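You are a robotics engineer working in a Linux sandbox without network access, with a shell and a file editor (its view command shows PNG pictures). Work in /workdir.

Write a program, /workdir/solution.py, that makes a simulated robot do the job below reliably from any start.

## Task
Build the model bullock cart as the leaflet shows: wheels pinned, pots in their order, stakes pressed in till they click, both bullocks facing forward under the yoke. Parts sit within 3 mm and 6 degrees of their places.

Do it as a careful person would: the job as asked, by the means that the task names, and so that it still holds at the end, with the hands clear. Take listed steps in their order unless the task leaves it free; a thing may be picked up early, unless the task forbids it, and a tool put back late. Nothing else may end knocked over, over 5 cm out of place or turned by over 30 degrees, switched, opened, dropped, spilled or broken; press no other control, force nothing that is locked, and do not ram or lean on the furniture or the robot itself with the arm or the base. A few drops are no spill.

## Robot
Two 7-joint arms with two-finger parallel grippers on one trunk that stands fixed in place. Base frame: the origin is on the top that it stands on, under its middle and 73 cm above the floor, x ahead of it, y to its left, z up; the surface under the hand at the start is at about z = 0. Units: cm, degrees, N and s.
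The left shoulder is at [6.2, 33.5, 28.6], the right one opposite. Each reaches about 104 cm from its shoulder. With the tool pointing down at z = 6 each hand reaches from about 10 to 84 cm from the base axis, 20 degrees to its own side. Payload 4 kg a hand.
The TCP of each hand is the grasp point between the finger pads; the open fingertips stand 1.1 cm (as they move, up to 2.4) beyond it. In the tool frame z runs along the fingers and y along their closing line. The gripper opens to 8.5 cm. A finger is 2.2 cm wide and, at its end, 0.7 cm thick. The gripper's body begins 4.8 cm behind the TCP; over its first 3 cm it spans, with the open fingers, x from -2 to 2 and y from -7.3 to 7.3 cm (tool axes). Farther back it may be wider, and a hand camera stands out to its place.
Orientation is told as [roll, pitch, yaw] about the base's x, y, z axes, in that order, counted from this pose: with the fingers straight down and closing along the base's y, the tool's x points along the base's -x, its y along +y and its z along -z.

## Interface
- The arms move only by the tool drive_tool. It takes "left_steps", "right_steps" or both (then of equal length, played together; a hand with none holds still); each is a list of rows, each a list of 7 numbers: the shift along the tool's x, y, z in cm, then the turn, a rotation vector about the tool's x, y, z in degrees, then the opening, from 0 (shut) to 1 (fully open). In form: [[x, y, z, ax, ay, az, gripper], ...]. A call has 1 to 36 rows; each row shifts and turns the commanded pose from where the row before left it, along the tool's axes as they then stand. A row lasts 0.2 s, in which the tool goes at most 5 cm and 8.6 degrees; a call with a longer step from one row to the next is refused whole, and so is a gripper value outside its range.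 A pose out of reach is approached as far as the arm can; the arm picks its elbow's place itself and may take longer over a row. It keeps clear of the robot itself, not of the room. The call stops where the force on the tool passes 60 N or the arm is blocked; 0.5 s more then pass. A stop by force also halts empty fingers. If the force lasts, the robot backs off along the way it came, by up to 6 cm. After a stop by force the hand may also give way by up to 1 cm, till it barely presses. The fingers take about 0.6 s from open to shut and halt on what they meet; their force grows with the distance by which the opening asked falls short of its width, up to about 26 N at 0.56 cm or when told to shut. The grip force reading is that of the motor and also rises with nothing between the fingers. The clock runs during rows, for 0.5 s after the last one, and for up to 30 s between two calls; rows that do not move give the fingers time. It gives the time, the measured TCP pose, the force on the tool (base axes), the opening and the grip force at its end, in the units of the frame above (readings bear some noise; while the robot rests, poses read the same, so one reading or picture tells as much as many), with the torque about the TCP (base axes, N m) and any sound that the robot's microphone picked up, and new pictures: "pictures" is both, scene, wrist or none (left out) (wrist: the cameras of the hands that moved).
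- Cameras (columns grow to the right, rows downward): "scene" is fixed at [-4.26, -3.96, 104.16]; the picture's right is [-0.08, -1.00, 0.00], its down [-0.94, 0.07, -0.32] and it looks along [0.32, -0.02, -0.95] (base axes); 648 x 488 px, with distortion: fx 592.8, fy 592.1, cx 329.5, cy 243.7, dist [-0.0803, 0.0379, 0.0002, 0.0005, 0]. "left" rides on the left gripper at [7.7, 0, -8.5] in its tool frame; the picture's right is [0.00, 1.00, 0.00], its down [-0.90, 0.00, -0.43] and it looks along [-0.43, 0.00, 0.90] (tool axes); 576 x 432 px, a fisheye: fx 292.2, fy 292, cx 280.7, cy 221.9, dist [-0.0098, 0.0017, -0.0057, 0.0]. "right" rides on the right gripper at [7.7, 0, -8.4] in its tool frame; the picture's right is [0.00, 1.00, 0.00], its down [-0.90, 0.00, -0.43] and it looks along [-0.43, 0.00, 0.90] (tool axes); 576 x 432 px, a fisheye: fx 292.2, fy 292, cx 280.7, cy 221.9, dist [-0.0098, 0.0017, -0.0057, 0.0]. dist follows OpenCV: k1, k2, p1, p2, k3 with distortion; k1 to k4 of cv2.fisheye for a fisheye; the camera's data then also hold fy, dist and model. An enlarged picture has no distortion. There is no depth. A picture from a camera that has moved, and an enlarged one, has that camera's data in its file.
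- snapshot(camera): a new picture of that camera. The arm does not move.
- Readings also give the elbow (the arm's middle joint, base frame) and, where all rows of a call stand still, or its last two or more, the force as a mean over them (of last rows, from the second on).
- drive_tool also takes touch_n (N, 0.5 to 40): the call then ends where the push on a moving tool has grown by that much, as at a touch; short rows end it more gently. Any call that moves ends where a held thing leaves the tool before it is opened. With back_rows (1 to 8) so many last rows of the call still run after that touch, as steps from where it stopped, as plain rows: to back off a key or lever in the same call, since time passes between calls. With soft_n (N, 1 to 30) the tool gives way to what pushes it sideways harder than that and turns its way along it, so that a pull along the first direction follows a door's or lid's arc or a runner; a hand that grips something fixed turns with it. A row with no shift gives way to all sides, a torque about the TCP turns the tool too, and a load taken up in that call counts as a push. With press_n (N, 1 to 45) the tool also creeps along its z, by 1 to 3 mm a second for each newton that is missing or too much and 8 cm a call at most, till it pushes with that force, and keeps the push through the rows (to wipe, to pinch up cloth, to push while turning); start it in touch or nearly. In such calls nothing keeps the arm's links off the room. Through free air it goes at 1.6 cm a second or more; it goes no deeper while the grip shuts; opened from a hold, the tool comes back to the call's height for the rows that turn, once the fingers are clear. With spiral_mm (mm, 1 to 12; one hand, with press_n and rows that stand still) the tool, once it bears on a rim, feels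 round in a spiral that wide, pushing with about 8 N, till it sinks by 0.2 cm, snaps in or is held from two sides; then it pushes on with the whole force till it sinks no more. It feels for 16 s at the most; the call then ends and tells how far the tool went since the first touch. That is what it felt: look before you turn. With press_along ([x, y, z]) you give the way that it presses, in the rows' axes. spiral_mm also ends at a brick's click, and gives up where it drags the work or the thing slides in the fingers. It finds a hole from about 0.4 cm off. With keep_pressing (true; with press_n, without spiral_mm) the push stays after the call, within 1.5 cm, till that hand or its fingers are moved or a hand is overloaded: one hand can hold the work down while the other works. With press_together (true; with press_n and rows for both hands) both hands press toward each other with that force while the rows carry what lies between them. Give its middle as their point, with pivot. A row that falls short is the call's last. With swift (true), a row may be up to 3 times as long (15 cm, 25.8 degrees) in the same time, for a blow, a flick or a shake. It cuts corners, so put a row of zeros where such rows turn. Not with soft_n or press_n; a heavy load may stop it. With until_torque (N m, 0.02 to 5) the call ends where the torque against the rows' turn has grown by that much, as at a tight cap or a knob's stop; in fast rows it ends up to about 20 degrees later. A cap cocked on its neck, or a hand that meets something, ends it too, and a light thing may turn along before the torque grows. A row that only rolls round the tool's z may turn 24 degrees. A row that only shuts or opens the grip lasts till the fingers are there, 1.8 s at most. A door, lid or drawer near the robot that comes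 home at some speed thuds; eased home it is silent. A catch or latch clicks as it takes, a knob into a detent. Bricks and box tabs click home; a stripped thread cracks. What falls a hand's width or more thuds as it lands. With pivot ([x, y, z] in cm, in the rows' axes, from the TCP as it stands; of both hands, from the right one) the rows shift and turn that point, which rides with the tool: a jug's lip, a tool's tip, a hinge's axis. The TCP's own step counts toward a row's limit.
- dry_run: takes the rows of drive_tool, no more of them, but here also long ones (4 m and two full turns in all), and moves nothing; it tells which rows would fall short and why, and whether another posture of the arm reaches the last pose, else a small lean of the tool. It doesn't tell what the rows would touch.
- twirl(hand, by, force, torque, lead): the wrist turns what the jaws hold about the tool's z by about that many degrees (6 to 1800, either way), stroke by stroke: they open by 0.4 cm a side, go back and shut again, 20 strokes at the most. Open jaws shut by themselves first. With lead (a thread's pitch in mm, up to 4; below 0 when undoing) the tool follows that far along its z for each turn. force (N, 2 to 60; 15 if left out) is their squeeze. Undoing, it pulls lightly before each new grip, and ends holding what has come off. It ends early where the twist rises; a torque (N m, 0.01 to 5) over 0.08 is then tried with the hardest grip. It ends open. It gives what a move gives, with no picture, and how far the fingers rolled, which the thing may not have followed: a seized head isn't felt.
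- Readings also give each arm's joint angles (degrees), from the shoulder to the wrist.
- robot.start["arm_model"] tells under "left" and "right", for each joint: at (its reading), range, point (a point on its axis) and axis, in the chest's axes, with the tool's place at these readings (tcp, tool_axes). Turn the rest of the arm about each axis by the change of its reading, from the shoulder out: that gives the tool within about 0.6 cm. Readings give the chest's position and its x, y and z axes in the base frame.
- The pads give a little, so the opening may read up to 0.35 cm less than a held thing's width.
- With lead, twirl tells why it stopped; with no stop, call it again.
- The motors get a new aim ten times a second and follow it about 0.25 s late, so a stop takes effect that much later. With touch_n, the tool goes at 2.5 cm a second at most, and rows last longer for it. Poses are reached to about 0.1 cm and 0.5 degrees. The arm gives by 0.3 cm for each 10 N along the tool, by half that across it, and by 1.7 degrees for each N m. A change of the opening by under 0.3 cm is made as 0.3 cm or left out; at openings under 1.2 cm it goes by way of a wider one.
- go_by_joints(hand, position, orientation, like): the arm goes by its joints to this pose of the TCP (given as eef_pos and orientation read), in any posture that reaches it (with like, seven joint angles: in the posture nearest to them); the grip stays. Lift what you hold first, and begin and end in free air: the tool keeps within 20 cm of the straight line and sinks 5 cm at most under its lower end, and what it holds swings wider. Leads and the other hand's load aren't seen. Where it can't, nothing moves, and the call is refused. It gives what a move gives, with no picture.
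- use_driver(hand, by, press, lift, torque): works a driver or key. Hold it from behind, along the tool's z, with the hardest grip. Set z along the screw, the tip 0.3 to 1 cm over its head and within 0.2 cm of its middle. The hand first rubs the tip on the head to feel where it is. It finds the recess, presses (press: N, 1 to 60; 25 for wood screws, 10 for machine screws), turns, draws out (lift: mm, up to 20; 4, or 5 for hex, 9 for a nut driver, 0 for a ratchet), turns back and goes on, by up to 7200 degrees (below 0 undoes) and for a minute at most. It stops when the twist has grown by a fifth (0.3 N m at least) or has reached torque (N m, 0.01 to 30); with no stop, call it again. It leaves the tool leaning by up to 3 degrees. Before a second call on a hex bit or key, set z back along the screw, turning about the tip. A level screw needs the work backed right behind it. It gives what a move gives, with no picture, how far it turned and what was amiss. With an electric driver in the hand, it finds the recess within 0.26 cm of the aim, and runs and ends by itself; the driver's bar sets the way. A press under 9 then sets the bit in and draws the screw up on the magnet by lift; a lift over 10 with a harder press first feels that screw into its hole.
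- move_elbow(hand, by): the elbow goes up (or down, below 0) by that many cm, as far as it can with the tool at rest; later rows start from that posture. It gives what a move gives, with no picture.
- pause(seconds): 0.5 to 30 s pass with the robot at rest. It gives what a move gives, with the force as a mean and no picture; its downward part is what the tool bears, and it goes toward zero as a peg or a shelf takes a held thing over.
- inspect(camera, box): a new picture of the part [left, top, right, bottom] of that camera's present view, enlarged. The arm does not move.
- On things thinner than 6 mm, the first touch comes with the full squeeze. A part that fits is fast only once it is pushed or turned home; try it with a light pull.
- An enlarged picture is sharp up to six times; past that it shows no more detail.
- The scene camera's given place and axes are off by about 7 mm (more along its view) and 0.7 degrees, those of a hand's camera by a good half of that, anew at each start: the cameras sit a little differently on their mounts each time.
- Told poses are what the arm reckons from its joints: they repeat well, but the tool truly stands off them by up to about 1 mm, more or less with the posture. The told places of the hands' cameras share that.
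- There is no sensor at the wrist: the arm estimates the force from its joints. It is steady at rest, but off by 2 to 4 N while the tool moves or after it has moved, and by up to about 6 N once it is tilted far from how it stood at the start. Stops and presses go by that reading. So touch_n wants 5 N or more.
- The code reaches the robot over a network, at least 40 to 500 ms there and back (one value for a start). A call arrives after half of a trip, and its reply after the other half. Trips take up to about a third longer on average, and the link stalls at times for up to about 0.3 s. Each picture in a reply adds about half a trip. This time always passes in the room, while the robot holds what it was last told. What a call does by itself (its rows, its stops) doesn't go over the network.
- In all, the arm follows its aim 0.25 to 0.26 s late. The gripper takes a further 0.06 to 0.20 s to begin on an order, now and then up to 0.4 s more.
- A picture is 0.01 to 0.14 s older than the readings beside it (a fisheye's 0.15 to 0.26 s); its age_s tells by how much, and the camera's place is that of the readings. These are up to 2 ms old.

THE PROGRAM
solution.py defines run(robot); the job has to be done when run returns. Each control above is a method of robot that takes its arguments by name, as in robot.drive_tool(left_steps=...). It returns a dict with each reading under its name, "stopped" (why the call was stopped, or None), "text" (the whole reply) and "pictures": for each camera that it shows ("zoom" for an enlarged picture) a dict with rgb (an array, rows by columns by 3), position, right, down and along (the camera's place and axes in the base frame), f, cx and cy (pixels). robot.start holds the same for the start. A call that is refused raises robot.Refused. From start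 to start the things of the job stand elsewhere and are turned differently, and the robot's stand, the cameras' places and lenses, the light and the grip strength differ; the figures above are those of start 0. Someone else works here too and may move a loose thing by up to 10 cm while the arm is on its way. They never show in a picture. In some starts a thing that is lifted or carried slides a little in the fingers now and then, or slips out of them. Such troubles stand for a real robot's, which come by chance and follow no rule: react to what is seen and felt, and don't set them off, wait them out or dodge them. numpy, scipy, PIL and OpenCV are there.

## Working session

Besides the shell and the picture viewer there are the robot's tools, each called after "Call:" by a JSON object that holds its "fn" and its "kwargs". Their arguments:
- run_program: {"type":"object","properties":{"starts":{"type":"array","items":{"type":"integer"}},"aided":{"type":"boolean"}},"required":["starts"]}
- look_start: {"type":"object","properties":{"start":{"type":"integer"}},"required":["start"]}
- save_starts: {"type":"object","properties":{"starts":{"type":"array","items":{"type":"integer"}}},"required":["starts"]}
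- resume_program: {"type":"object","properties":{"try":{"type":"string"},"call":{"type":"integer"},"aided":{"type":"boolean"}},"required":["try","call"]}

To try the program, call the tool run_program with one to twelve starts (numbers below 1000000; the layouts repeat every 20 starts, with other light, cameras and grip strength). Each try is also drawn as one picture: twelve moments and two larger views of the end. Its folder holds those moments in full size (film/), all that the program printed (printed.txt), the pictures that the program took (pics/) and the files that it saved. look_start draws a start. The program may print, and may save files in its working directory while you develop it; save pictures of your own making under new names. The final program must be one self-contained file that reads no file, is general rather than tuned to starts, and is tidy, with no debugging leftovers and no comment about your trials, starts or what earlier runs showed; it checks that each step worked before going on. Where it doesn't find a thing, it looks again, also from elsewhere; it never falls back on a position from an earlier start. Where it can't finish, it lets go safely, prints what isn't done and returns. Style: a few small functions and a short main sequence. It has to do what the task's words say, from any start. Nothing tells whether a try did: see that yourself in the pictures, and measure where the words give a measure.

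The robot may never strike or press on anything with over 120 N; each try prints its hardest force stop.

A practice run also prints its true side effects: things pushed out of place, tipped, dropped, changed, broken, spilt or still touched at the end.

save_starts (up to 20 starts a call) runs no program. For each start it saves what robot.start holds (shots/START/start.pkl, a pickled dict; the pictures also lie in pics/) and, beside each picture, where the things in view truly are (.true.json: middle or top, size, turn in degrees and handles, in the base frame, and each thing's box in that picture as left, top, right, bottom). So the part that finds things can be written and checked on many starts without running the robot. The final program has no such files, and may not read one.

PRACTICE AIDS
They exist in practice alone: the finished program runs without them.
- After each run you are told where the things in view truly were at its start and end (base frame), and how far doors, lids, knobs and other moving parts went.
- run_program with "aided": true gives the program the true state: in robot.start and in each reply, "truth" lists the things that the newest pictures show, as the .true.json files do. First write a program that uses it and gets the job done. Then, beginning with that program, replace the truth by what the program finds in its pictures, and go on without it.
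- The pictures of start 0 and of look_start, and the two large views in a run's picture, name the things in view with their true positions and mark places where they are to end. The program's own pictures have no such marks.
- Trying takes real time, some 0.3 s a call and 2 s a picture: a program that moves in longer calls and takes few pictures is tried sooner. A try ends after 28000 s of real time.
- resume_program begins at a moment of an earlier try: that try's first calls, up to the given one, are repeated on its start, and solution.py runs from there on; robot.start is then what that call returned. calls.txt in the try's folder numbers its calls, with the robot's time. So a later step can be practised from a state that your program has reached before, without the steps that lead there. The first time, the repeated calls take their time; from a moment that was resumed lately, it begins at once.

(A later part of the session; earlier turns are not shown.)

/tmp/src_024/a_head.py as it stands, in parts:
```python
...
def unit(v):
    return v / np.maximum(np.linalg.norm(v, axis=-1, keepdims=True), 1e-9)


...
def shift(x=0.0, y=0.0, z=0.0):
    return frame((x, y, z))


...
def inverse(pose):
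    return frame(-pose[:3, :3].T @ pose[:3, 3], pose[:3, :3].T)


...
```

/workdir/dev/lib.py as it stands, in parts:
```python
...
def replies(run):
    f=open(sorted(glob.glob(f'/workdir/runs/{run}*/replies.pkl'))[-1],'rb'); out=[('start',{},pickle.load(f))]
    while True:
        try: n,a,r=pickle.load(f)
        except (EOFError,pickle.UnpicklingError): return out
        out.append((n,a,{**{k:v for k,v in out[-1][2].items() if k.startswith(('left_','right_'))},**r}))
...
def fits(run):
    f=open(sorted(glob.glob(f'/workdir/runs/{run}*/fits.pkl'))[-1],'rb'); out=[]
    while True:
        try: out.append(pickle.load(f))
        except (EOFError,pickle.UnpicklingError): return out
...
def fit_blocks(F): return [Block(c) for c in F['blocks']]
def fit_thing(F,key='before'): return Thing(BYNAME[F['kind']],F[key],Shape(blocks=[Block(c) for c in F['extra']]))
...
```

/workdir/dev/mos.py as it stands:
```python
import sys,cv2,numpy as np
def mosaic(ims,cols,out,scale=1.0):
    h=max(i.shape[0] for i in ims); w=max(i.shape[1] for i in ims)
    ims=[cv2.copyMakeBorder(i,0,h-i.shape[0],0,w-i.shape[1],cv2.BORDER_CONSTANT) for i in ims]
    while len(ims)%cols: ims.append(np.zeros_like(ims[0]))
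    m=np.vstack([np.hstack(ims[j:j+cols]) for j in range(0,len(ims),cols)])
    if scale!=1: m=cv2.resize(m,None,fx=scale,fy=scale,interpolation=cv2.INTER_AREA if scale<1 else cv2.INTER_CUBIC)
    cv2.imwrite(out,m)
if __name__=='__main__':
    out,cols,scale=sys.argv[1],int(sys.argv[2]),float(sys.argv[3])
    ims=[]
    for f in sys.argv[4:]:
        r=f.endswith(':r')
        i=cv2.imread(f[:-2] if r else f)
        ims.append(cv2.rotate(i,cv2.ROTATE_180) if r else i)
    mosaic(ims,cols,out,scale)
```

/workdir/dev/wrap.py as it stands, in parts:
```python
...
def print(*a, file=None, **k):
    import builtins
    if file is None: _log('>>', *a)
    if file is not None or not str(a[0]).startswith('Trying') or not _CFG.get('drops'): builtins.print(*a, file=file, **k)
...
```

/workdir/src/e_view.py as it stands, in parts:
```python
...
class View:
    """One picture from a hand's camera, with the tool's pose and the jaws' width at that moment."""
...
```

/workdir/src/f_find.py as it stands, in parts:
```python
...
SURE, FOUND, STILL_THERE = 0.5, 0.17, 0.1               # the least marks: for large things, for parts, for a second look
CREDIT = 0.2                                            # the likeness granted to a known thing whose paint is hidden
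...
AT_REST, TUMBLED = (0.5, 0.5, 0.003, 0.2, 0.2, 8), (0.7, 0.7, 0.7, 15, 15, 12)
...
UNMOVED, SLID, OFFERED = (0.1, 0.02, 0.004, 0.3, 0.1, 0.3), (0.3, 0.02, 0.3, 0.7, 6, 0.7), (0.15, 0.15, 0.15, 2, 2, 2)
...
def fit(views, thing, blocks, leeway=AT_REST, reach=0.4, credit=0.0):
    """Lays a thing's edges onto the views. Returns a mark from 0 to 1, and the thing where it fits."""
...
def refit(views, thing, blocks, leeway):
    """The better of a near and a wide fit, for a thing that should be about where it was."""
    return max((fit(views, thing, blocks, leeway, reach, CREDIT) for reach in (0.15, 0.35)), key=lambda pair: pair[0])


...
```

View /workdir/v/pic.png

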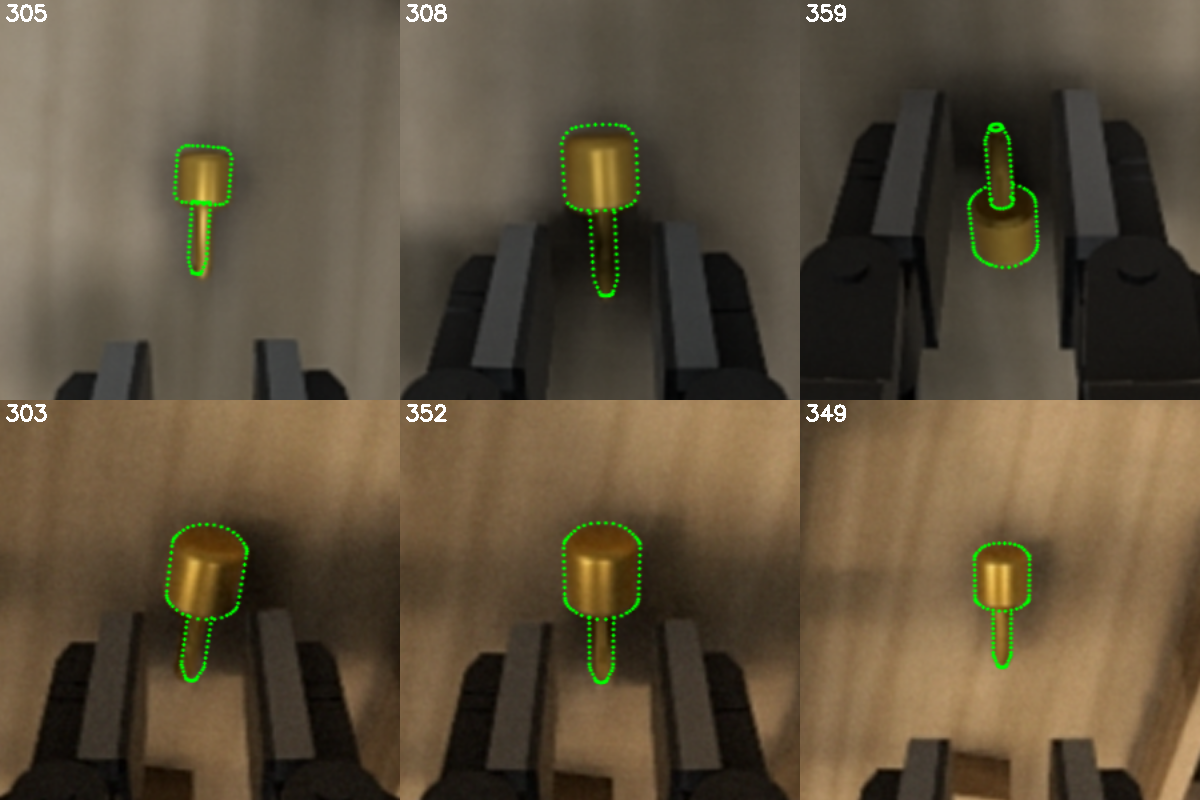

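```bash
cd /workdir; sed -n 315,372p src/j_work.py; for s in 2 7 10 16 18; do echo == $s; grep -n -B6 "did not shut" runs/030_start$s/log.txt | cut -c1-200 | head -30; done
```

```text
            put_down(site, hand)
        if hand is site.busy:
            hand.move(hand.pose @ shift(z=-5), stride=1.5)
            site.park(hand)


def look_over(site):
    """Checks the finished model. The clicks of the stakes may have shaken the linchpins."""
    for seat in site.built:
        if seat.kind is PIN:
            set_upright(site, seat, MOST_LEAN)
    site.review()


def build(site, seats):
    """Fills the seats in order. After a mishap it frees the hands, looks the model over and tries again."""
    mishaps = Counter()
    while True:
        seat = next((seat for seat in seats if seat not in site.built), None)
        try:
            if site.unsure:
                free_hands(site)
                site.review(seat)
                site.unsure = False
            elif seat:
                fill(site, seat)
                for hand in site.hands:
                    hand.mishaps, hand.heard = [], ""
            else:
                look_over(site)
                if len(site.built) == len(seats):
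                    return
                raise Trouble("a part has left its place")
        except Trouble as trouble:
            print(f"Trying again: {trouble}.")
            mishaps[seat] += 1
            if mishaps[seat] > 7:
                raise
            if site.busy and not site.unsure:
                site.busy.mishaps.append(site.busy.goal)
                site.lost_at = site.busy.pose[:3, 3]
            site.unsure = True


def run(robot):
    site, seats = Site(robot), []
    try:
        site.first_look()
        site.take_stock([view for hand in site.hands for view in site.calibrate(hand)])
        seats = seats_for(site.read_leaflet())
        build(site, seats)
    except Trouble as trouble:
        left = ", ".join(seat.kind.name for seat in seats if seat not in site.built) or "all parts"
        print(f"Not finished: {trouble}. Not built in: {left}.")
    try:
        free_hands(site)
    except Trouble as trouble:
        print(f"The hands could not be cleared: {trouble}.")
== 2
357-   #214 l 5r {'touch_n': 9} [30.98 20.99  3.51] [  0.1 -14.7 167.5] F [-0.4 -0.5 -1.3] w 4.08 
358-   #215 snapshot left 
359-  fit linchpin mark 0.85 at [30.31 20.92  1.19] step [ 0.03  0.04  0.    0.    0.   -2.03]
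360-  fit linchpin mark 0.85 at [30.31 20.92  1.19] step [ 0.03  0.04  0.    0.01  0.   -2.01]
361-   #216 l 1r  [31.   20.94  3.56] [  0.1 -14.6 167.5] F [-0.7 -1.2  0. ] w 1.24 
362-   #217 l 1r  [30.99 20.96  3.44] [  0.1 -14.6 167.5] F [-0.2 -1.  -0.7] w 4.17 
363:!! trouble 3 the jaws did not shut on the linchpin call 217 ['fetch', 'grasp', 'shut_on']
364:>> Trying again: the jaws did not shut on the linchpin.
== 7
1341-   #856 l 4r {'touch_n': 9} [38.06 12.19  5.77] [ 0.1 10.4 89.2] F [ 0.2  0.3 -1. ] w 2.48 
1342-   #857 snapshot left 
1343-  fit stake mark 0.66 at [38.06 11.47  3.39] step [-0.02 -0.03 -0.   -0.07  0.04  0.22]
1344-  fit stake mark 0.66 at [38.06 11.47  3.39] step [-0.02 -0.03 -0.   -0.07  0.04  0.21]
1345-   #858 l 1r  [38.04 12.23  5.94] [ 0.1 10.4 89.3] F [-1.8  2.1  5.7] w 0.0 
1346-   #859 l 1r  [38.03 12.23  5.95] [ 0.1 10.4 89.2] F [-0.6  0.2  1.5] w 2.48 
1347:!! trouble 11 the jaws did not shut on the stake call 859 ['fetch', 'grasp', 'shut_on']
1348:>> Trying again: the jaws did not shut on the stake.
== 10
489-   #307 l 4r {'touch_n': 9} [ 13.88 -23.18   2.89] [-0.2 14.9 87.4] F [0.4 0.8 0.1] w 1.68 
490-   #308 snapshot left 
491-  fit linchpin mark 0.39 at [ 13.79 -25.     0.59] step [-0.07  0.06 -0.    0.   -0.    2.44]
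492-  fit linchpin mark 0.43 at [ 13.79 -25.     0.59] step [-0.07  0.06 -0.    0.   -0.    2.01]
493-   #309 l 1r  [ 13.89 -23.18   2.93] [-0.2 15.  87.4] F [0.4 0.8 0.1] w 0.0 
494-   #310 l 1r  [ 13.89 -23.18   2.93] [-0.2 15.  87.4] F [0.3 0.8 0. ] w 1.68 
495:!! trouble 3 the jaws did not shut on the linchpin call 310 ['fetch', 'grasp', 'shut_on']
496:>> Trying again: the jaws did not shut on the linchpin.
--
564-   #358 l 4r {'touch_n': 9} [ 13.92 -23.84   3.01] [ -0.1   0.  -96.4] F [ 0.4 -0.4  3.4] w 1.68 
565-   #359 snapshot left 
566-  fit linchpin mark 0.62 at [ 13.74 -25.19   0.59] step [-0.02  0.04 -0.    0.01 -0.    2.33]
567-  fit linchpin mark 0.62 at [ 13.74 -25.19   0.59] step [-0.02  0.04 -0.    0.01 -0.    2.34]
568-   #360 l 1r  [ 13.93 -23.86   3.03] [  0.   -0.1 -96.4] F [0.6 0.2 1.2] w 0.0 
569-   #361 l 1r  [ 13.93 -23.86   3.02] [  0.   -0.1 -96.4] F [0.3 0.  0.4] w 1.68 
570:!! trouble 3 the jaws did not shut on the linchpin call 361 ['fetch', 'grasp', 'shut_on']
571:>> Trying again: the jaws did not shut on the linchpin.
--
642-   #411 l 21r {'touch_n': 9} [ 14.75 -24.03  13.17] [ -0.3  -0.5 100.5] F [-1.3  1.4  2.6] w 1.68 
643-   #412 snapshot left 
644-  fit linchpin mark 0.41 at [ 14.54 -25.55   0.59] step [-0.    0.03 -0.    0.01  0.   -0.43]
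645-  fit linchpin mark 0.42 at [ 14.54 -25.56   0.59] step [-0.    0.03 -0.    0.01  0.   -0.4 ]
646-   #413 l 1r  [ 14.75 -24.03  13.17] [ -0.3  -0.5 100.5] F [-1.4  1.3  2.6] w 0.0 
647-   #414 l 1r  [ 14.76 -24.03  13.17] [ -0.3  -0.5 100.5] F [-1.3  1.4  2.5] w 1.68 
648:!! trouble 3 the jaws did not shut on the linchpin call 414 ['fetch', 'grasp', 'shut_on']
649:>> Trying again: the jaws did not shut on the linchpin.
--
717-   #461 l 4r {'touch_n': 9} [ 14.55 -23.62   3.01] [ 0.  29.8 91. ] F [ 0.8 -0.1  0.4] w 1.72 
718-   #462 snapshot left 
719-  fit linchpin mark 0.25 at [ 14.59 -25.69   0.59] step [ 0.   -0.14 -0.    0.    0.   -1.21]
== 16
456-   #302 l 4r {'touch_n': 9} [43.82 14.7   3.67] [   0.1    0.1 -171.4] F [-1.4  0.5  1.9] w 1.68 
457-   #303 snapshot left 
458-  fit linchpin mark 0.52 at [44.93 14.75  1.19] step [-0.08 -0.21 -0.   -0.    0.   -6.59]
459-  fit linchpin mark 0.53 at [44.93 14.75  1.19] step [-0.08 -0.2  -0.   -0.    0.   -6.62]
460-   #304 l 1r  [43.82 14.71  3.74] [   0.1    0.2 -171.4] F [-1.5  1.   3.6] w 0.0 
461-   #305 l 1r  [43.8  14.71  3.61] [   0.1    0.1 -171.4] F [-1.2  0.6  2.2] w 1.68 
462:!! trouble 3 the jaws did not shut on the linchpin call 305 ['fetch', 'grasp', 'shut_on']
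463:>> Trying again: the jaws did not shut on the linchpin.
--
528-   #351 l 4r {'touch_n': 9} [43.67 15.06  3.59] [  -0.1   -0.2 -169.6] F [0.1 0.9 3.3] w 1.65 
529-   #352 snapshot left 
530-  fit linchpin mark 0.53 at [45.01 15.3   1.19] step [ 0.04  0.   -0.   -0.    0.01  2.82]
531-  fit linchpin mark 0.55 at [45.   15.34  1.19] step [ 0.03  0.04 -0.   -0.    0.01 -0.56]
532-   #353 l 1r  [43.66 15.06  3.7 ] [  -0.3    0.1 -169.6] F [-2.   0.8  4.6] w 0.0 
533-   #354 l 1r  [43.65 15.07  3.68] [  -0.3    0.1 -169.6] F [-0.1  1.1  1.9] w 1.68 
534:!! trouble 3 the jaws did not shut on the linchpin call 354 ['fetch', 'grasp', 'shut_on']
535:>> Trying again: the jaws did not shut on the linchpin.
== 18
619-   #403 l 5r {'touch_n': 9} [29.12  7.71  3.91] [   5.2   -1.  -115.3] F [-1.9  0.   1.6] w 4.07 
620-   #404 snapshot left 
621-  fit linchpin mark 0.26 at [29.92  8.    1.54] step [ 0.11 -0.08  0.    0.64 -0.31 -7.8 ]
622-  fit linchpin mark 0.27 at [29.92  8.    1.54] step [ 0.12 -0.07  0.    0.62 -0.3  -7.5 ]
623-   #405 l 1r  [29.11  7.53  4.15] [   5.4   -1.1 -115.9] F [-2.4 -0.6  5.7] w 0.0 
624-   #406 l 1r  [29.08  7.55  4.17] [   5.4   -1.1 -115.9] F [-0.7  0.8  0.5] w 4.12 
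625:!! trouble 3 the jaws did not shut on the linchpin call 406 ['fetch', 'grasp', 'shut_on']
626:>> Trying again: the jaws did not shut on the linchpin.
```

```bash
cd /workdir; cat dev/ed.py; grep -n "== fill\|!!" runs/030_start18/log.txt | head -80; cat dev/pic.py
```

```text
def path(f): return '/workdir/'+(f if '/' in f else 'src/'+f+'.py')
def sub(f,a,b):
    f=path(f); s=open(f).read(); assert s.count(a)==1,(f,a,s.count(a)); open(f,'w').write(s.replace(a,b))
def between(f,a,b,new):
    f=path(f); s=open(f).read(); i=s.index(a); j=s.index(b,i+1) if b else len(s); open(f,'w').write(s[:i]+new+s[j:])
82:== fill 0 wheel [ 0.  -5.7  6.3] call 64
98:!! trouble 0 the wheel slipped from the left hand's grip call 74 ['fetch', 'move', 'follow', 'order']
147:== fill 0 wheel [ 0.  -5.7  6.3] call 102
213:== fill 1 wheel [0.  5.7 6.3] call 142
265:== fill 2 linchpin [ 0.   -7.65  6.9 ] call 169
375:== fill 3 linchpin [0.   7.65 6.9 ] call 236
396:!! test drop 3 4 11
399:!! trouble 3 the linchpin slipped from the left hand's grip call 249 ['insert', 'approach', '_hover', 'open_to']
442:== fill 3 linchpin [0.   7.65 6.9 ] call 278
481:!! trouble 3 the fingers met something beside the linchpin call 308 ['fetch', 'grasp', 'close_in']
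525:== fill 3 linchpin [0.   7.65 6.9 ] call 338
551:!! trouble 3 the fingers met something beside the linchpin call 356 ['fetch', 'grasp', 'close_in']
594:== fill 3 linchpin [0.   7.65 6.9 ] call 385
625:!! trouble 3 the jaws did not shut on the linchpin call 406 ['fetch', 'grasp', 'shut_on']
667:== fill 3 linchpin [0.   7.65 6.9 ] call 434
778:== fill 4 orange pot [-4.6  0.   7.7] call 500
825:== fill 5 purple pot [0.  0.  7.7] call 524
838:!! trouble 5 the purple pot is not where it was call 531 ['fetch', 'grasp']
880:== fill 5 purple pot [0.  0.  7.7] call 560
943:== fill 6 teal pot [4.6 0.  7.7] call 599
990:== fill 7 stake [-6.  -3.2  8.5] call 623
1000:!! trouble 7 the stake is not where it was call 629 ['fetch', 'grasp']
1043:== fill 7 stake [-6.  -3.2  8.5] call 657
1114:== fill 8 stake [ 0.  -3.2  8.5] call 704
1160:!! trouble 8 the stake is not seen in its place call 727 ['let_go', 'seen_in']
1204:== fill 8 stake [ 0.  -3.2  8.5] call 755
1447:!! trouble 8 a stake is nowhere to be seen call 980 ['fetch', 'choose', 'seek']
1492:== fill 8 stake [ 0.  -3.2  8.5] call 1009
1708:!! trouble 8 a stake is nowhere to be seen call 1209 ['fetch', 'choose', 'seek']
1754:== fill 8 stake [ 0.  -3.2  8.5] call 1239
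1970:!! trouble 8 a stake is nowhere to be seen call 1439 ['fetch', 'choose', 'seek']
2014:== fill 8 stake [ 0.  -3.2  8.5] call 1467
2226:!! trouble 8 a stake is nowhere to be seen call 1663 ['fetch', 'choose', 'seek']
2272:== fill 8 stake [ 0.  -3.2  8.5] call 1693
2484:!! trouble 8 a stake is nowhere to be seen call 1889 ['fetch', 'choose', 'seek']
2528:== fill 8 stake [ 0.  -3.2  8.5] call 1917
2770:!! trouble 8 a stake is nowhere to be seen call 2141 ['fetch', 'choose', 'seek']
2815:== fill 8 stake [ 0.  -3.2  8.5] call 2170
3029:!! trouble 8 a stake is nowhere to be seen call 2368 ['fetch', 'choose', 'seek']
3031:!! SKIPPED 8 a stake is nowhere to be seen
3076:== fill 13 rail [ 0.  -3.2 11.8] call 2396
3124:!! trouble 13 the rail is not seen in its place call 2421 ['let_go', 'seen_in']
3176:== fill 7 stake [-6.  -3.2  8.5] call 2451
3406:!! trouble 7 a stake is nowhere to be seen call 2664 ['fetch', 'choose', 'seek']
3449:== fill 7 stake [-6.  -3.2  8.5] call 2692
3663:!! trouble 7 a stake is nowhere to be seen call 2890 ['fetch', 'choose', 'seek']
3708:== fill 7 stake [-6.  -3.2  8.5] call 2920
3920:!! trouble 7 a stake is nowhere to be seen call 3116 ['fetch', 'choose', 'seek']
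3963:== fill 7 stake [-6.  -3.2  8.5] call 3144
4178:!! trouble 7 a stake is nowhere to be seen call 3343 ['fetch', 'choose', 'seek']
4221:== fill 7 stake [-6.  -3.2  8.5] call 3371
4434:!! trouble 7 a stake is nowhere to be seen call 3568 ['fetch', 'choose', 'seek']
4477:== fill 7 stake [-6.  -3.2  8.5] call 3596
4687:!! trouble 7 a stake is nowhere to be seen call 3790 ['fetch', 'choose', 'seek']
4730:== fill 7 stake [-6.  -3.2  8.5] call 3818
4944:!! trouble 7 a stake is nowhere to be seen call 4016 ['fetch', 'choose', 'seek']
4988:== fill 7 stake [-6.  -3.2  8.5] call 4045
5198:!! trouble 7 a stake is nowhere to be seen call 4239 ['fetch', 'choose', 'seek']
# pic.py run call... : pictures of these calls with the best fit drawn
exec(open('/workdir/dev/lib.py').read())
run=sys.argv[1]; calls=[int(a) for a in sys.argv[2:]]
f=open(f'/workdir/runs/{run}/replies.pkl','rb'); pickle.load(f); P={}
for i in range(1,max(calls)+1):
    r=pickle.load(f)[2]
    if i in calls: P[i]=list(r['pictures'].values())[0]
g=open(f'/workdir/runs/{run}/fits.pkl','rb'); F={}
while True:
    try: x=pickle.load(g)
    except Exception: break
    if x['call']>max(calls)+60: break
    for v in x['views']:
        if v[0] in calls and len(x['views'])==1 and (v[0] not in F or x['mark']>F[v[0]]['mark']): F[v[0]]=x
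ims=[]
for i in calls:
    im=cv2.cvtColor(np.uint8(P[i]['rgb']),cv2.COLOR_RGB2BGR)
    if i in F:
        x=F[i]; _,tool,pose,w,tint=x['views'][0]; v=View(P[i],tool,inverse(tool)@pose,w,tint); im=draw(v,BYNAME[x['kind']].shape,x['after'],k=2)
        if v.bend is not None and x['kind']!='cart':
            c=(v.project(x['after'][:3,3])*2).astype(int).clip(150,[1000,710]); im=im[c[1]-150:c[1]+150,c[0]-150:c[0]+150]
    im=cv2.resize(im,(400,400*im.shape[0]//im.shape[1])); im=np.pad(im,((0,400-im.shape[0]),(0,0),(0,0))) if im.shape[0]<400 else im[:400]
    cv2.putText(im,str(i),(5,20),0,0.7,(255,255,255),2); ims.append(im)
while len(ims)%3: ims.append(0*ims[0])
cv2.imwrite('/workdir/v/pic.png',np.vstack([np.hstack(ims[k:k+3]) for k in range(0,len(ims),3)]))
```

```bash
cd /workdir; sed -n 990,1165p runs/030_start18/log.txt | cut -c1-190; python3 dev/pic.py 030_start18 709 712 715 717 720 727
```

```text
== fill 7 stake [-6.  -3.2  8.5] call 623
  direct_way 0.00 l w1.19 0.1s
   #624 r 1r  [ 24.67 -12.02  19.02] [   0.2    0.5 -131.6] F [1.2 0.5 1. ] w 3.31 
   #625 r 21r  [ 28.85 -54.87  45.06] [  0.2   0.1 179.6] F [2.2 0.5 0.3] w 3.31 
   #626 l 1r  [28.85 21.2  44.98] [   0.1    0.1 -179.7] F [ 0.9 -0.1  0.2] w 2.53 
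   #627 l 15r  [37.46 21.49 13.06] [ -0.1   0.  164.8] F [-1.5  0.3  0.5] w 2.53 
   #628 l 1r  [37.52 21.57 10.27] [ -0.1   0.  164.8] F [-0.4  1.3  3. ] w 2.53 
   #629 snapshot left 
  fit stake mark 0.05 at [37.7  21.22  1.5 ] step [ 0.19 -0.29 -0.    0.02 -0.01  0.  ]
  fit stake mark 0.05 at [37.69 21.23  1.5 ] step [ 0.18 -0.29 -0.    0.02 -0.    0.  ]
!! trouble 7 the stake is not where it was call 629 ['fetch', 'grasp']
>> Trying again: the stake is not where it was.
== free call 629
   #630 l 4r  [37.5  21.53 15.42] [  0.    0.2 164.8] F [-0.9 -0.3  0.6] w 2.53 
   #631 l 1r  [37.5  21.54 15.37] [ -0.1   0.1 164.8] F [-0.8 -0.3  0.6] w 2.53 
   #632 l 13r  [28.92 21.14 45.06] [   0.3    0.1 -179.7] F [-0.9  0.4 -0.5] w 2.53 
   #633 l 1r  [28.95 21.13 45.03] [   0.2    0.  -179.7] F [-0.9  0.5 -0.5] w 8.51 
   #634 l 34r  [21.9  -8.92 24.29] [ 0.3 -0.2 30. ] F [-0.2  1.7 -0.4] w 8.51 
   #635 l 1r  [21.88 -8.93 24.48] [-0.3  0.2 30.1] F [-0.3  1.3  0.6] w 8.51 
   #636 snapshot left 
   #637 l 1r  [21.89 -8.93 24.49] [-0.3  0.2 30.2] F [-0.3  1.3  0.5] w 8.51 
   #638 l 13r  [ 26.05 -10.02  24.4 ] [  0.   -0.2 119.9] F [-0.7 -0.5  0.9] w 8.51 
   #639 l 1r  [ 25.93 -10.    24.56] [  0.   -0.1 119.7] F [-0.9 -0.2  1. ] w 8.51 
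   #640 snapshot left 
   #641 l 1r  [25.94 -9.99 24.55] [  0.   -0.2 119.7] F [-0.9 -0.3  1. ] w 8.51 
   #642 l 14r  [27.11 -5.93 24.43] [   0.2    0.2 -149.6] F [-0.1 -1.1  1.5] w 8.51 
   #643 l 1r  [27.1  -5.89 24.45] [   0.1    0.2 -150.2] F [ 0.4 -1.2  1.2] w 8.51 
   #644 snapshot left 
   #645 l 1r  [27.1  -5.9  24.45] [   0.1    0.2 -150.2] F [ 0.4 -1.1  1.2] w 8.51 
   #646 l 36r  [ 23.41 -20.98  24.28] [-0.4 -1.6 60.9] F [-1.5  0.1  0.5] w 8.51 
   #647 l 8r  [ 22.61 -23.9   24.48] [-0.1  0.1 29.9] F [-0.4 -0.3  0.1] w 8.51 
   #648 l 1r  [ 22.73 -23.92  24.46] [-0.1  0.2 30. ] F [-1.4 -0.4  1.2] w 8.51 
   #649 snapshot left 
   #650 l 1r  [ 22.72 -23.93  24.45] [-0.1  0.2 30. ] F [-1.4 -0.4  1.2] w 8.51 
   #651 l 13r  [ 24.05 -20.07  24.56] [ -0.1  20.  119.9] F [ 1.   1.  -0.7] w 8.51 
   #652 l 1r  [ 23.91 -20.13  24.46] [ -0.1  19.9 120.2] F [0.2 1.5 0.1] w 8.51 
   #653 snapshot left 
   #654 l 1r  [ 23.9  -20.14  24.44] [ -0.1  19.9 120.2] F [ 0.   1.1 -0.1] w 8.51 
   #655 l 13r  [ 27.96 -20.89  24.52] [  -0.3   -0.1 -150. ] F [ 0.5 -1.3  1.2] w 8.51 
   #656 l 1r  [ 27.93 -20.93  24.38] [   0.2    0.  -150. ] F [ 0.4 -1.4  0.7] w 8.51 
   #657 snapshot left 
  fit cart mark 0.57 at [24.44 -7.46 -0.11] step [-0.06 -0.05 -0.11  0.1   0.06  0.09]
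  fit wheel mark 0.40 at [18.73 -7.75  6.09] step [-0.03  0.04 -0.11 -0.01  0.26  0.05]
  fit wheel mark 0.38 at [30.11 -7.14  6.08] step [-0.03  0.01 -0.11 -0.03  0.62  0.02]
  fit linchpin mark 0.33 at [16.81 -7.83  6.81] step [ 0.    0.06  0.01  1.2  -0.02 -0.  ]
  fit linchpin mark 0.24 at [32.13 -7.09  6.7 ] step [ 0.05 -0.04 -0.09  0.34  3.79  0.01]
  fit orange pot mark 0.44 at [24.27 -2.84  7.49] step [ 0.08  0.04 -0.11 -0.63  0.15  0.  ]
  fit purple pot mark 0.62 at [24.41 -7.51  7.53] step [-0.03 -0.04 -0.07  0.02  0.42  0.  ]
  fit teal pot mark 0.65 at [ 24.66 -12.08   7.53] step [-0.04 -0.01 -0.06 -0.15  0.16  0.  ]
  fit stake mark 0.01 at [20.65 -1.45  8.44] step [-0.27  0.21  0.03 -3.78  2.27  0.01]
  fit stake mark 0.01 at [20.76 -1.54  8.64] step [-0.16  0.12 -0.01 -3.59  0.68  0.  ]
  fit stake mark 0.01 at [20.89 -1.56  8.89] step [-0.03  0.1  -0.02 -0.94 -0.98 -0.  ]
  fit stake mark 0.01 at [20.98 -1.72  9.13] step [ 0.07 -0.06 -0.03 -0.42  0.48  0.  ]
== fill 7 stake [-6.  -3.2  8.5] call 657
   #658 l 1r  [ 27.92 -20.92  24.39] [   0.2    0.  -150. ] F [ 0.4 -1.3  0.7] w 8.51 
   #659 l 30r  [34.94 20.16 18.1 ] [-0.2 -0.1 29.8] F [-0.2  0.2 -0.7] w 8.51 
   #660 l 1r  [34.9  20.03 17.98] [ 0.3  0.  30.1] F [-1.5  0.5  0.2] w 8.51 
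   #661 snapshot left 
   #662 l 1r  [34.94 20.05 17.95] [ 0.3  0.  30. ] F [-0.9  0.2 -0.1] w 8.51 
   #663 l 17r  [40.08 20.05 18.06] [  0.2   0.1 150.4] F [-0.8  1.2  1. ] w 8.51 
   #664 l 1r  [40.14 20.14 17.95] [  0.2   0.  149.7] F [-1.6  0.2  0.8] w 8.51 
   #665 snapshot left 
   #666 l 1r  [40.15 20.14 17.97] [  0.2   0.1 149.7] F [-1.5  0.2  0.8] w 8.51 
   #667 l 10r  [40.08 23.03 18.03] [  -0.1    0.3 -149.8] F [-0.9 -1.3  0.2] w 8.51 
   #668 l 1r  [40.08 23.03 18.03] [  -0.1    0.3 -150. ] F [-1.  -1.3  0.1] w 8.51 
   #669 snapshot left 
  find stake got [([37.6, 22.1, 1.5], [0.0, 0.0, 1.0], np.int64(3))] marks [0.54, 0.52, 0.46, 0.45, 0.37, 0.09, 0.09, 0.08] 2.5s
  direct_way 0.00 l w1.19 0.0s
   #670 l 1r  [40.17 23.09 18.  ] [   0.    -0.1 -150.4] F [-0.2 -1.1 -1. ] w 2.55 
   #671 l 14r  [37.59 22.1  12.99] [ -0.3  -0.4 150.3] F [-0.2  0.3  0.1] w 2.55 
   #672 l 1r  [37.69 22.02 10.39] [  0.3   0.  149.9] F [-0.1  0.4  0.7] w 2.55 
   #673 snapshot left 
  fit stake mark 0.37 at [37.64 22.08  1.5 ] step [ 0.01  0.02 -0.    0.02  0.05 -0.  ]
  fit stake mark 0.40 at [37.64 22.08  1.5 ] step [ 0.01  0.01 -0.    0.01  0.05 -0.  ]
   #674 l 2r  [37.62 22.08  7.33] [ -0.2   0.  149.9] F [1.1 0.3 0.7] w 2.55 
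   #675 l 4r {'touch_n': 9} [37.7  22.06  5.35] [  0.2  -0.1 149.9] F [-0.4  1.   1.1] w 2.53 
   #676 snapshot left 
  fit stake mark 0.58 at [37.68 22.07  1.5 ] step [ 0.05 -0.01 -0.    0.04  0.05 -0.  ]
  fit stake mark 0.57 at [37.68 22.07  1.5 ] step [ 0.04 -0.01 -0.    0.05  0.05 -0.  ]
   #677 l 1r  [37.71 22.06  5.38] [  0.2  -0.1 149.9] F [-0.3  1.   1.2] w 1.2 
   #678 l 1r {'touch_n': 12} [37.68 22.03  5.61] [  0.2  -0.1 149.9] F [-0.8  0.3  0.1] w 1.2 
   #679 l 4r  [37.64 22.03  9.66] [  0.2   0.  149.8] F [-1.3 -0.2  0.2] w 1.2 
   #680 inspect left 
  fit stake mark 0.35 at [-0.06  0.02  3.88] step [ 0.01  0.02  0.    0.2  -0.02 -0.  ]
  fit stake mark 0.38 at [-0.11  0.01  3.93] step [-0.04  0.01  0.05  0.27 -0.18 -0.  ]
  fit stake mark 0.39 at [-0.13  0.01  3.98] step [-0.07  0.01 -0.21  0.25  0.08 -0.  ]
  fit stake mark 0.24 at [-0.46  0.01  4.5 ] step [-0.39  0.01  0.02  0.29 -3.43 -0.  ]
   #681 l 1r  [37.63 22.06  9.62] [  0.2  -0.1 149.9] F [-1.3 -0.1  0.1] w 1.2 
   #682 l 14r  [20.98 -1.71 18.51] [  0.2   0.  138.2] F [-0.8  0.2 -0.3] w 1.2 
   #683 inspect left 
  fit stake mark 0.41 at [-0.05  0.02  3.88] step [ 0.    0.    0.   -0.01 -0.01 -0.  ]
  fit stake mark 0.43 at [-0.09  0.01  3.91] step [-0.03 -0.    0.03  0.01 -0.07 -0.  ]
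  fit stake mark 0.44 at [-0.11  0.01  3.96] step [-0.06 -0.   -0.22 -0.    0.18  0.  ]
  fit stake mark 0.31 at [-0.45  0.02  4.49] step [-0.39  0.    0.01 -0.02 -3.38 -0.01]
   #684 snapshot left 
  fit cart mark 0.76 at [24.4  -7.44  0.01] step [-0.03  0.02  0.01 -0.02  0.03 -0.03]
   #685 l 4r  [20.97 -1.57 13.51] [  0.1   0.  138.3] F [-0.3 -0.4  0.5] w 1.2 
   #686 inspect left 
  fit stake mark 0.30 at [-0.05  0.02  3.88] step [ 0.    0.    0.   -0.01 -0.01 -0.  ]
  fit stake mark 0.33 at [-0.09  0.02  3.93] step [-0.04  0.    0.05 -0.05  0.01  0.  ]
  fit stake mark 0.20 at [0.07 0.03 4.23] step [ 0.13  0.01  0.05 -0.21  6.53  0.02]
  fit stake mark 0.12 at [-0.05  0.03  4.61] step [ 0.01  0.01  0.13 -0.05  2.66  0.01]
   #687 snapshot left 
  fit cart mark 0.67 at [24.42 -7.4  -0.05] step [ 0.02  0.04 -0.05  0.01  0.04  0.1 ]
   #688 l 1r  [21.   -1.65 13.21] [  0.1   0.  138.2] F [-0.9 -0.2  2. ] w 1.2 
   #689 l 4r {'touch_n': 8} [20.97 -1.68 12.43] [  0.1   0.2 138.2] F [0.4 1.7 6.3] w 1.2 
   #690 l 1r  [20.97 -1.67 12.43] [  0.2   0.2 138.2] F [0.3 1.6 6.1] w 1.2 
   #691 l 1r  [20.97 -1.66 12.43] [  0.1   0.  138.2] F [0.  1.3 1.3] w 2.05 
   #692 snapshot left 
  fit cart mark 0.64 at [24.44 -7.42 -0.04] step [ 0.02 -0.02 -0.04 -0.04  0.06 -0.09]
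   #693 inspect left 
  fit stake mark 0.60 at [20.85 -1.59  8.48] step [-0.08  0.01  0.02  0.15  0.36 -0.  ]
  fit stake mark 0.60 at [20.85 -1.59  8.48] step [-0.08  0.01  0.02  0.15  0.36 -0.  ]
   #694 l 4r  [20.91 -1.58 17.31] [  0.2   0.1 138.2] F [-1.3  0.6 -0.1] w 2.05 
   #695 l 1r  [20.9  -1.58 17.32] [  0.1   0.  138.2] F [-1.3  0.7 -0.2] w 0.0 
   #696 l 1r  [20.9  -1.58 17.32] [  0.1   0.  138.2] F [-1.3  0.7 -0.2] w 0.0 
   #697 l 8r  [20.75 -1.58 16.1 ] [  0.4   0.1 108.2] F [-0.6  1.2  0.5] w 0.0 
   #698 l 1r  [20.7  -1.77 16.31] [ -0.1   0.  108.3] F [0.1 1.1 0.6] w 0.0 
   #699 l 5r {'touch_n': 8} [20.78 -1.79 15.54] [ -0.1   0.2 108.3] F [-0.3  1.4  6.4] w 0.0 
   #700 l 1r  [20.72 -1.68 15.54] [  0.1   0.1 107.8] F [ 0.5  0.6 10.7] w 0.0 
   #701 l 1r  [20.68 -1.73 15.53] [  0.2   0.1 108.3] F [ 0.6  0.6 12.4] w 0.0 
   #702 l 1r  [20.76 -1.68 15.42] [  0.1   0.2 108.3] F [ 1.5 -0.1 14.5] w 0.0  heard: snap
   #703 l 1r  [20.73 -1.65 15.42] [ -0.2   0.  108. ] F [ 2.  -0.7 10.3] w 0.0 
   #704 l 4r  [20.52 -1.49 20.14] [  0.1  -0.4 108. ] F [-0.1  0.4  0.3] w 0.0 
== fill 8 stake [ 0.  -3.2  8.5] call 704
  direct_way 0.16 l w1.19 0.3s
   #705 l 1r  [20.53 -1.5  20.16] [  0.1  -0.4 108. ] F [0.  0.4 0.2] w 2.48 
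   #706 l 12r  [33.05 21.52 12.96] [  0.3  -0.3 150.3] F [0.5 1.9 0.6] w 2.48 
   #707 l 1r  [33.13 21.44 10.26] [ -0.3  -0.3 149.7] F [-0.7  1.5  1.6] w 2.48 
   #708 snapshot left 
  fit stake mark 0.05 at [33.49 21.46  1.5 ] step [ 0.37  0.   -0.    0.01  0.01  0.  ]
  fit stake mark 0.13 at [33.5  21.76  1.5 ] step [ 0.37  0.31 -0.    0.01 -0.03 -0.  ]
   #709 l 1r  [33.48 21.76  7.46] [ -0.2   0.3 150.2] F [-0.5  0.   0.3] w 2.48 
   #710 l 5r {'touch_n': 9} [33.51 21.76  5.31] [  0.2  -0.3 150.2] F [-1.2 -1.6  0.6] w 2.48 
   #711 snapshot left 
  fit stake mark 0.25 at [33.48 21.83  1.5 ] step [-0.01  0.07 -0.   -0.02  0.01  0.  ]
  fit stake mark 0.25 at [33.49 21.83  1.5 ] step [-0.    0.07 -0.   -0.02 -0.01 -0.  ]
   #712 l 1r  [33.52 21.77  5.32] [  0.1  -0.3 150.1] F [-1.  -1.2  0.7] w 1.2 
   #713 l 5r  [33.55 21.78  9.37] [  0.2  -0.2 150.2] F [-0.5  0.3  0.3] w 1.2 
   #714 inspect left 
  fit stake mark 0.07 at [0.11 0.01 3.82] step [ 0.1   0.01  0.    0.17 -0.   -0.  ]
  fit stake mark 0.03 at [-0.28 -0.01  3.62] step [-0.28 -0.01 -0.21 -0.1  -6.83  0.  ]
  fit stake mark 0.08 at [0.06 0.01 4.14] step [ 0.05  0.01  0.02  0.4   5.7  -0.  ]
  fit stake mark 0.09 at [-0.16  0.01  4.5 ] step [-0.17  0.01  0.08  0.35  4.35 -0.  ]
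   #715 l 1r  [33.55 21.78  9.33] [  0.2  -0.3 150.1] F [-0.6  0.3  0.2] w 1.2 
   #716 l 28r  [20.52 -7.7  21.02] [ 0.4 -5.   2.9] F [-0.4  0.1  0. ] w 1.2 
   #717 inspect left 
  fit stake mark 0.11 at [-0.16  0.02  4.5 ] step [ 0.    0.   -0.   -0.08  0.    0.01]
  fit stake mark 0.09 at [-0.02  0.02  4.37] step [ 0.14  0.   -0.13 -0.15  3.61  0.03]
  fit stake mark 0.14 at [-0.18  0.02  4.64] step [-0.05  0.01 -0.16 -0.2   1.6   0.03]
  fit stake mark 0.13 at [-0.44  0.02  5.06] step [-0.33  0.   -0.04 -0.09 -2.44 -0.01]
   #718 snapshot left 
  fit cart mark 0.60 at [24.44 -7.45 -0.01] step [-0.   -0.04 -0.01  0.13 -0.09  0.02]
   #719 l 5r  [20.74 -7.73 14.17] [ 0.4 -4.9  2.9] F [-1.2 -0.7  1.5] w 1.2 
   #720 inspect left 
  fit stake mark 0.12 at [-0.17  0.02  4.5 ] step [-0.01  0.01  0.   -0.1  -0.    0.01]
  fit stake mark 0.13 at [-0.2   0.03  4.52] step [-0.04  0.01  0.02 -0.16 -0.36  0.01]
  fit stake mark 0.09 at [0.04 0.02 4.78] step [ 0.17  0.   -0.02 -0.14  7.15  0.04]
  fit stake mark 0.09 at [-0.01  0.02  5.11] step [ 0.1   0.    0.01 -0.09  5.55  0.03]
   #721 snapshot left 
  fit cart mark 0.63 at [24.46 -7.46 -0.02] step [ 0.02 -0.   -0.02  0.08 -0.02 -0.07]
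   #722 l 1r  [20.74 -7.73 13.84] [ 0.  -4.5  3.5] F [-1.8 -0.5  1.4] w 1.2 
   #723 l 4r {'touch_n': 8} [20.75 -7.68 13.02] [ 0.1 -4.6  3.1] F [-0.2  0.1  3.3] w 1.2 
   #724 l 1r  [20.75 -7.68 13.02] [ 0.  -4.6  3.1] F [-0.3  0.1  3.3] w 1.2 
   #725 l 1r  [20.77 -7.71 12.83] [ 0.3 -4.5  3.1] F [-0.5 -0.1  0.3] w 2.05 
   #726 snapshot left 
  fit cart mark 0.56 at [24.44 -7.42 -0.04] step [-0.03  0.04 -0.04  0.06  0.01  0.1 ]
   #727 inspect left 
  fit stake mark 0.06 at [21.24 -7.6   8.46] step [-0.01  0.01 -0.   -1.64 -0.39 -0.  ]
  fit stake mark 0.06 at [21.24 -7.6   8.46] step [-0.    0.01 -0.   -1.83 -1.34 -0.  ]
!! trouble 8 the stake is not seen in its place call 727 ['let_go', 'seen_in']
>> Trying again: the stake is not seen in its place.
== free call 727
   #728 l 4r  [20.35 -7.71 17.8 ] [ 0.2 -4.5  3. ] F [-1.  -0.1 -0.3] w 2.05 
   #729 l 1r  [20.34 -7.71 17.81] [ 0.3 -4.5  3.1] F [-1.  -0.2 -0.3] w 2.05 
   #730 l 34r  [28.96 21.1  45.11] [   0.2    0.  -179.9] F [-0.3 -0.5  0.3] w 2.05 Traceback (most recent call last):
  File "/workdir/dev/pic.py", line 7, in <module>
    if i in calls: P[i]=list(r['pictures'].values())[0]
                        ~~~~~~~~~~~~~~~~~~~~~~~~~~~~^^^
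IndexError: list index out of range
```

```bash
cd /workdir; ls runs | tr '\n' ' '; du -sh runs; df -h . | tail -1; python3 dev/pic.py 030_start18 708 711 714 717 720 727
```

```text
007_start0 007_start2 008_start1 008_start10 008_start3 008_start4 008_start5 008_start6 008_start7 008_start8 008_start9 009_start0 010_start0 011_start0 012_start0 012_start1 013_start0 014_start2 014_start3 014_start4 014_start5 014_start6 014_start7 015_start2 016_start2 016_start3 016_start4 016_start5 016_start6 016_start7 017_start11 017_start15 017_start17 017_start19 018_start12 018_start13 018_start14 018_start4 018_start7 018_start9 019_start7 020_start13 021_start16 021_start18 022_start16 022_start18 023_start11 023_start18 024_start29 024_start34 025_start11 026_start40 026_start41 026_start42 026_start43 026_start45 026_start47 026_start51 026_start53 026_start55 026_start56 026_start58 026_start59 027_start61 027_start64 027_start66 027_start67 027_start68 027_start70 027_start72 027_start73 027_start77 027_start79 028_start1 028_start10 028_start13 028_start16 028_start4 028_start7 029_start1 029_start10 029_start16 029_start7 030_start10 030_start16 030_start18 030_start2 030_start5 030_start7 16G	runs
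/dev/vda        252G   18G   64G  22% /
```

View /workdir/v/pic.png

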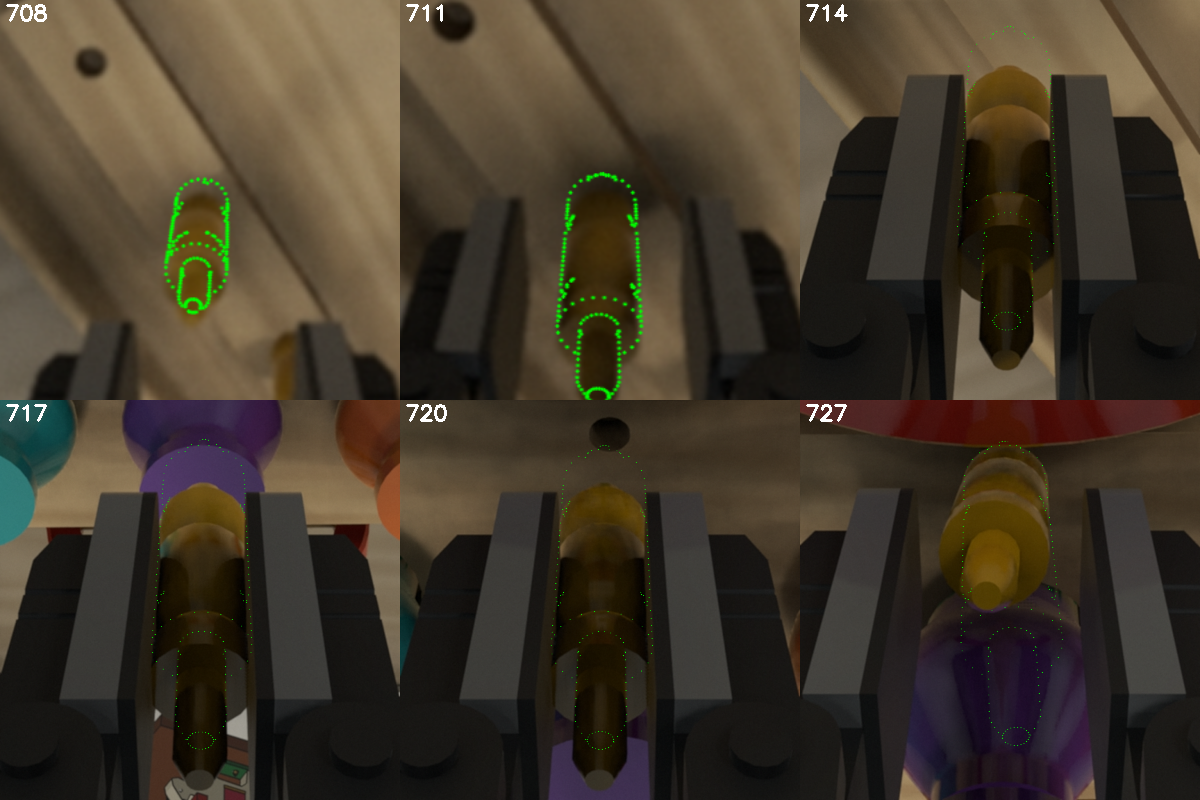

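```bash
cd /workdir; cat > dev/refit_data.py <<'E'
# gathers grasp-time and in-hand fits from logged runs into a small file
exec(open('/workdir/dev/lib.py').read())
out=[]
for run in sys.argv[1:]:
    F=fits(run)
    want=[x for x in F if len(x['views'])==1 and x['kind'] not in('cart','leaflet','tray') and len(x['args'])==3 and x['views'][0][0] and (x['args'][0]==AT_REST and x['args'][1]==0.15 or x['args'][0]==UNMOVED)]
    want=[x for x in want if x['call']<1200]
    need={x['views'][0][0] for x in want}
    if not need: continue
    f=open(f'/workdir/runs/{run}/replies.pkl','rb'); pickle.load(f); P={}
    for i in range(1,max(need)+1):
        r=pickle.load(f)[2]
        if i in need: P[i]=list(r['pictures'].values())[0]
    for x in want:
        x['pic']=P[x['views'][0][0]]; x['run']=run
    pickle.dump(want,open(f'/tmp/refit_{run}.pkl','wb')); print(run,len(want))
E
python3 dev/refit_data.py 027_start61 027_start64 027_start66 027_start67 027_start68 027_start70 027_start72 027_start73 027_start77 027_start79 030_start18 030_start2 030_start5; ls -la /tmp/refit_*
```

```text
027_start61 36
027_start64 36
027_start66 36
027_start67 36
027_start68 38
027_start70 38
027_start72 42
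027_start73 36
027_start77 36
027_start79 38
030_start18 59
030_start2 116
030_start5 114
-rw-r--r-- 1 agent agent  28432244 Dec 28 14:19 /tmp/refit_027_start61.pkl
-rw-r--r-- 1 agent agent  28432238 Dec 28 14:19 /tmp/refit_027_start64.pkl
-rw-r--r-- 1 agent agent  28432240 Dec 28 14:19 /tmp/refit_027_start66.pkl
-rw-r--r-- 1 agent agent  28432232 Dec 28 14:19 /tmp/refit_027_start67.pkl
-rw-r--r-- 1 agent agent  30010526 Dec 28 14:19 /tmp/refit_027_start68.pkl
-rw-r--r-- 1 agent agent  30014034 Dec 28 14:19 /tmp/refit_027_start70.pkl
-rw-r--r-- 1 agent agent  33172140 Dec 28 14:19 /tmp/refit_027_start72.pkl
-rw-r--r-- 1 agent agent  28432240 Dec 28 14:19 /tmp/refit_027_start73.pkl
-rw-r--r-- 1 agent agent  28432234 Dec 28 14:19 /tmp/refit_027_start77.pkl
-rw-r--r-- 1 agent agent  30011240 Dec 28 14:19 /tmp/refit_027_start79.pkl
-rw-r--r-- 1 agent agent  53187870 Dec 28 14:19 /tmp/refit_030_start18.pkl
-rw-r--r-- 1 agent agent 107213363 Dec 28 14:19 /tmp/refit_030_start2.pkl
-rw-r--r-- 1 agent agent 105137482 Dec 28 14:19 /tmp/refit_030_start5.pkl
```

```bash
cd /workdir; sed -i "s/len(x\['args'\])==3/len(x['args'])>=2/" dev/refit_data.py; python3 dev/refit_data.py 027_start61 027_start64 027_start66 027_start67 027_start68 027_start70 027_start72 027_start73 027_start77 027_start79 030_start18 030_start2 030_start5
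cat > dev/refit_mc.py <<'E'
exec(open('/workdir/dev/lib.py').read())
from collections import defaultdict
rng=np.random.default_rng(0)
def old(views,thing,blocks): return refit(views,thing,blocks,AT_REST)
def multi(views,thing,blocks,d=0.45):
    r=[refit(views,thing,blocks,AT_REST)]
    way=unit(views[0].pose[:3,0]*[1,1,0]); other=np.cross(way,Z)
    for s in (way,-way,other,-other): r.append(fit(views,replace(thing,pose=shift(*d*s)@thing.pose),blocks,AT_REST,0.3,CREDIT))
    return max(r,key=lambda p:p[0])
def climb(views,thing,blocks,d=0.35):
    best=refit(views,thing,blocks,AT_REST)
    way=unit(views[0].pose[:3,0]*[1,1,0]); other=np.cross(way,Z)
    r=[best]
    for s in (other,-other): r.append(fit(views,replace(best[1],pose=shift(*d*s)@best[1].pose),blocks,AT_REST,0.2,CREDIT))
    return max(r,key=lambda p:p[0])
S=defaultdict(Counter); T=Counter()
for f in sorted(glob.glob('/tmp/refit_027*.pkl')):
    L=[x for x in pickle.load(open(f,'rb')) if x['args'][0]==AT_REST]
    for k,x in enumerate(L):
        if x['mark']<0.25: continue
        _,tool,pose,w,tint=x['views'][0]; v=[View(x['pic'],tool,inverse(tool)@pose,w,tint)]; B=fit_blocks(x); t=fit_thing(x,'after')
        name=x['kind'].split()[-1]
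        if name in('stake','pot') and rng.random()<0.5: continue
        a=rng.uniform(0,6.3); d=rng.uniform(0.2,0.8); g=replace(t,pose=shift(d*np.cos(a),d*np.sin(a))@t.pose)
        for fn in (old,multi,climb):
            t0=time.time(); m,s=fn(v,g,B); T[fn.__name__]+=time.time()-t0
            e=np.linalg.norm(s.pose[:3,3]-t.pose[:3,3])
            S[name,fn.__name__]['rej' if m<STILL_THERE else 'ok' if e<0.12 else 'wrong']+=1
for k in sorted(S): print(k,dict(S[k]))
print(T)
E
time python3 dev/refit_mc.py
```

```text
027_start61 95
027_start64 90
027_start66 91
027_start67 90
027_start68 92
027_start70 92
027_start72 100
027_start73 96
027_start77 90
027_start79 93
030_start18 59
030_start2 116
030_start5 114
('bullock', 'climb') {'ok': 39, 'rej': 1, 'wrong': 1}
('bullock', 'multi') {'ok': 41}
('bullock', 'old') {'ok': 39, 'rej': 1, 'wrong': 1}
('linchpin', 'climb') {'wrong': 9, 'ok': 27, 'rej': 3}
('linchpin', 'multi') {'ok': 38, 'wrong': 1}
('linchpin', 'old') {'wrong': 11, 'ok': 22, 'rej': 6}
('pot', 'climb') {'ok': 30}
('pot', 'multi') {'ok': 30}
('pot', 'old') {'ok': 30}
('rail', 'climb') {'ok': 39, 'rej': 1}
('rail', 'multi') {'ok': 40}
('rail', 'old') {'ok': 36, 'wrong': 3, 'rej': 1}
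('stake', 'climb') {'ok': 58, 'rej': 9, 'wrong': 5}
('stake', 'multi') {'ok': 70, 'wrong': 2}
('stake', 'old') {'wrong': 15, 'ok': 45, 'rej': 12}
('wheel', 'climb') {'ok': 41, 'rej': 2, 'wrong': 3}
('wheel', 'multi') {'ok': 46}
('wheel', 'old') {'ok': 39, 'rej': 2, 'wrong': 5}
('yoke', 'climb') {'ok': 19, 'rej': 2}
('yoke', 'multi') {'ok': 21}
('yoke', 'old') {'ok': 18, 'rej': 2, 'wrong': 1}
Counter({'multi': 31.462931632995605, 'old': 22.568153142929077, 'climb': 20.72384786605835})
real	1m22.202s
user	1m21.549s
sys	0m0.478s
```

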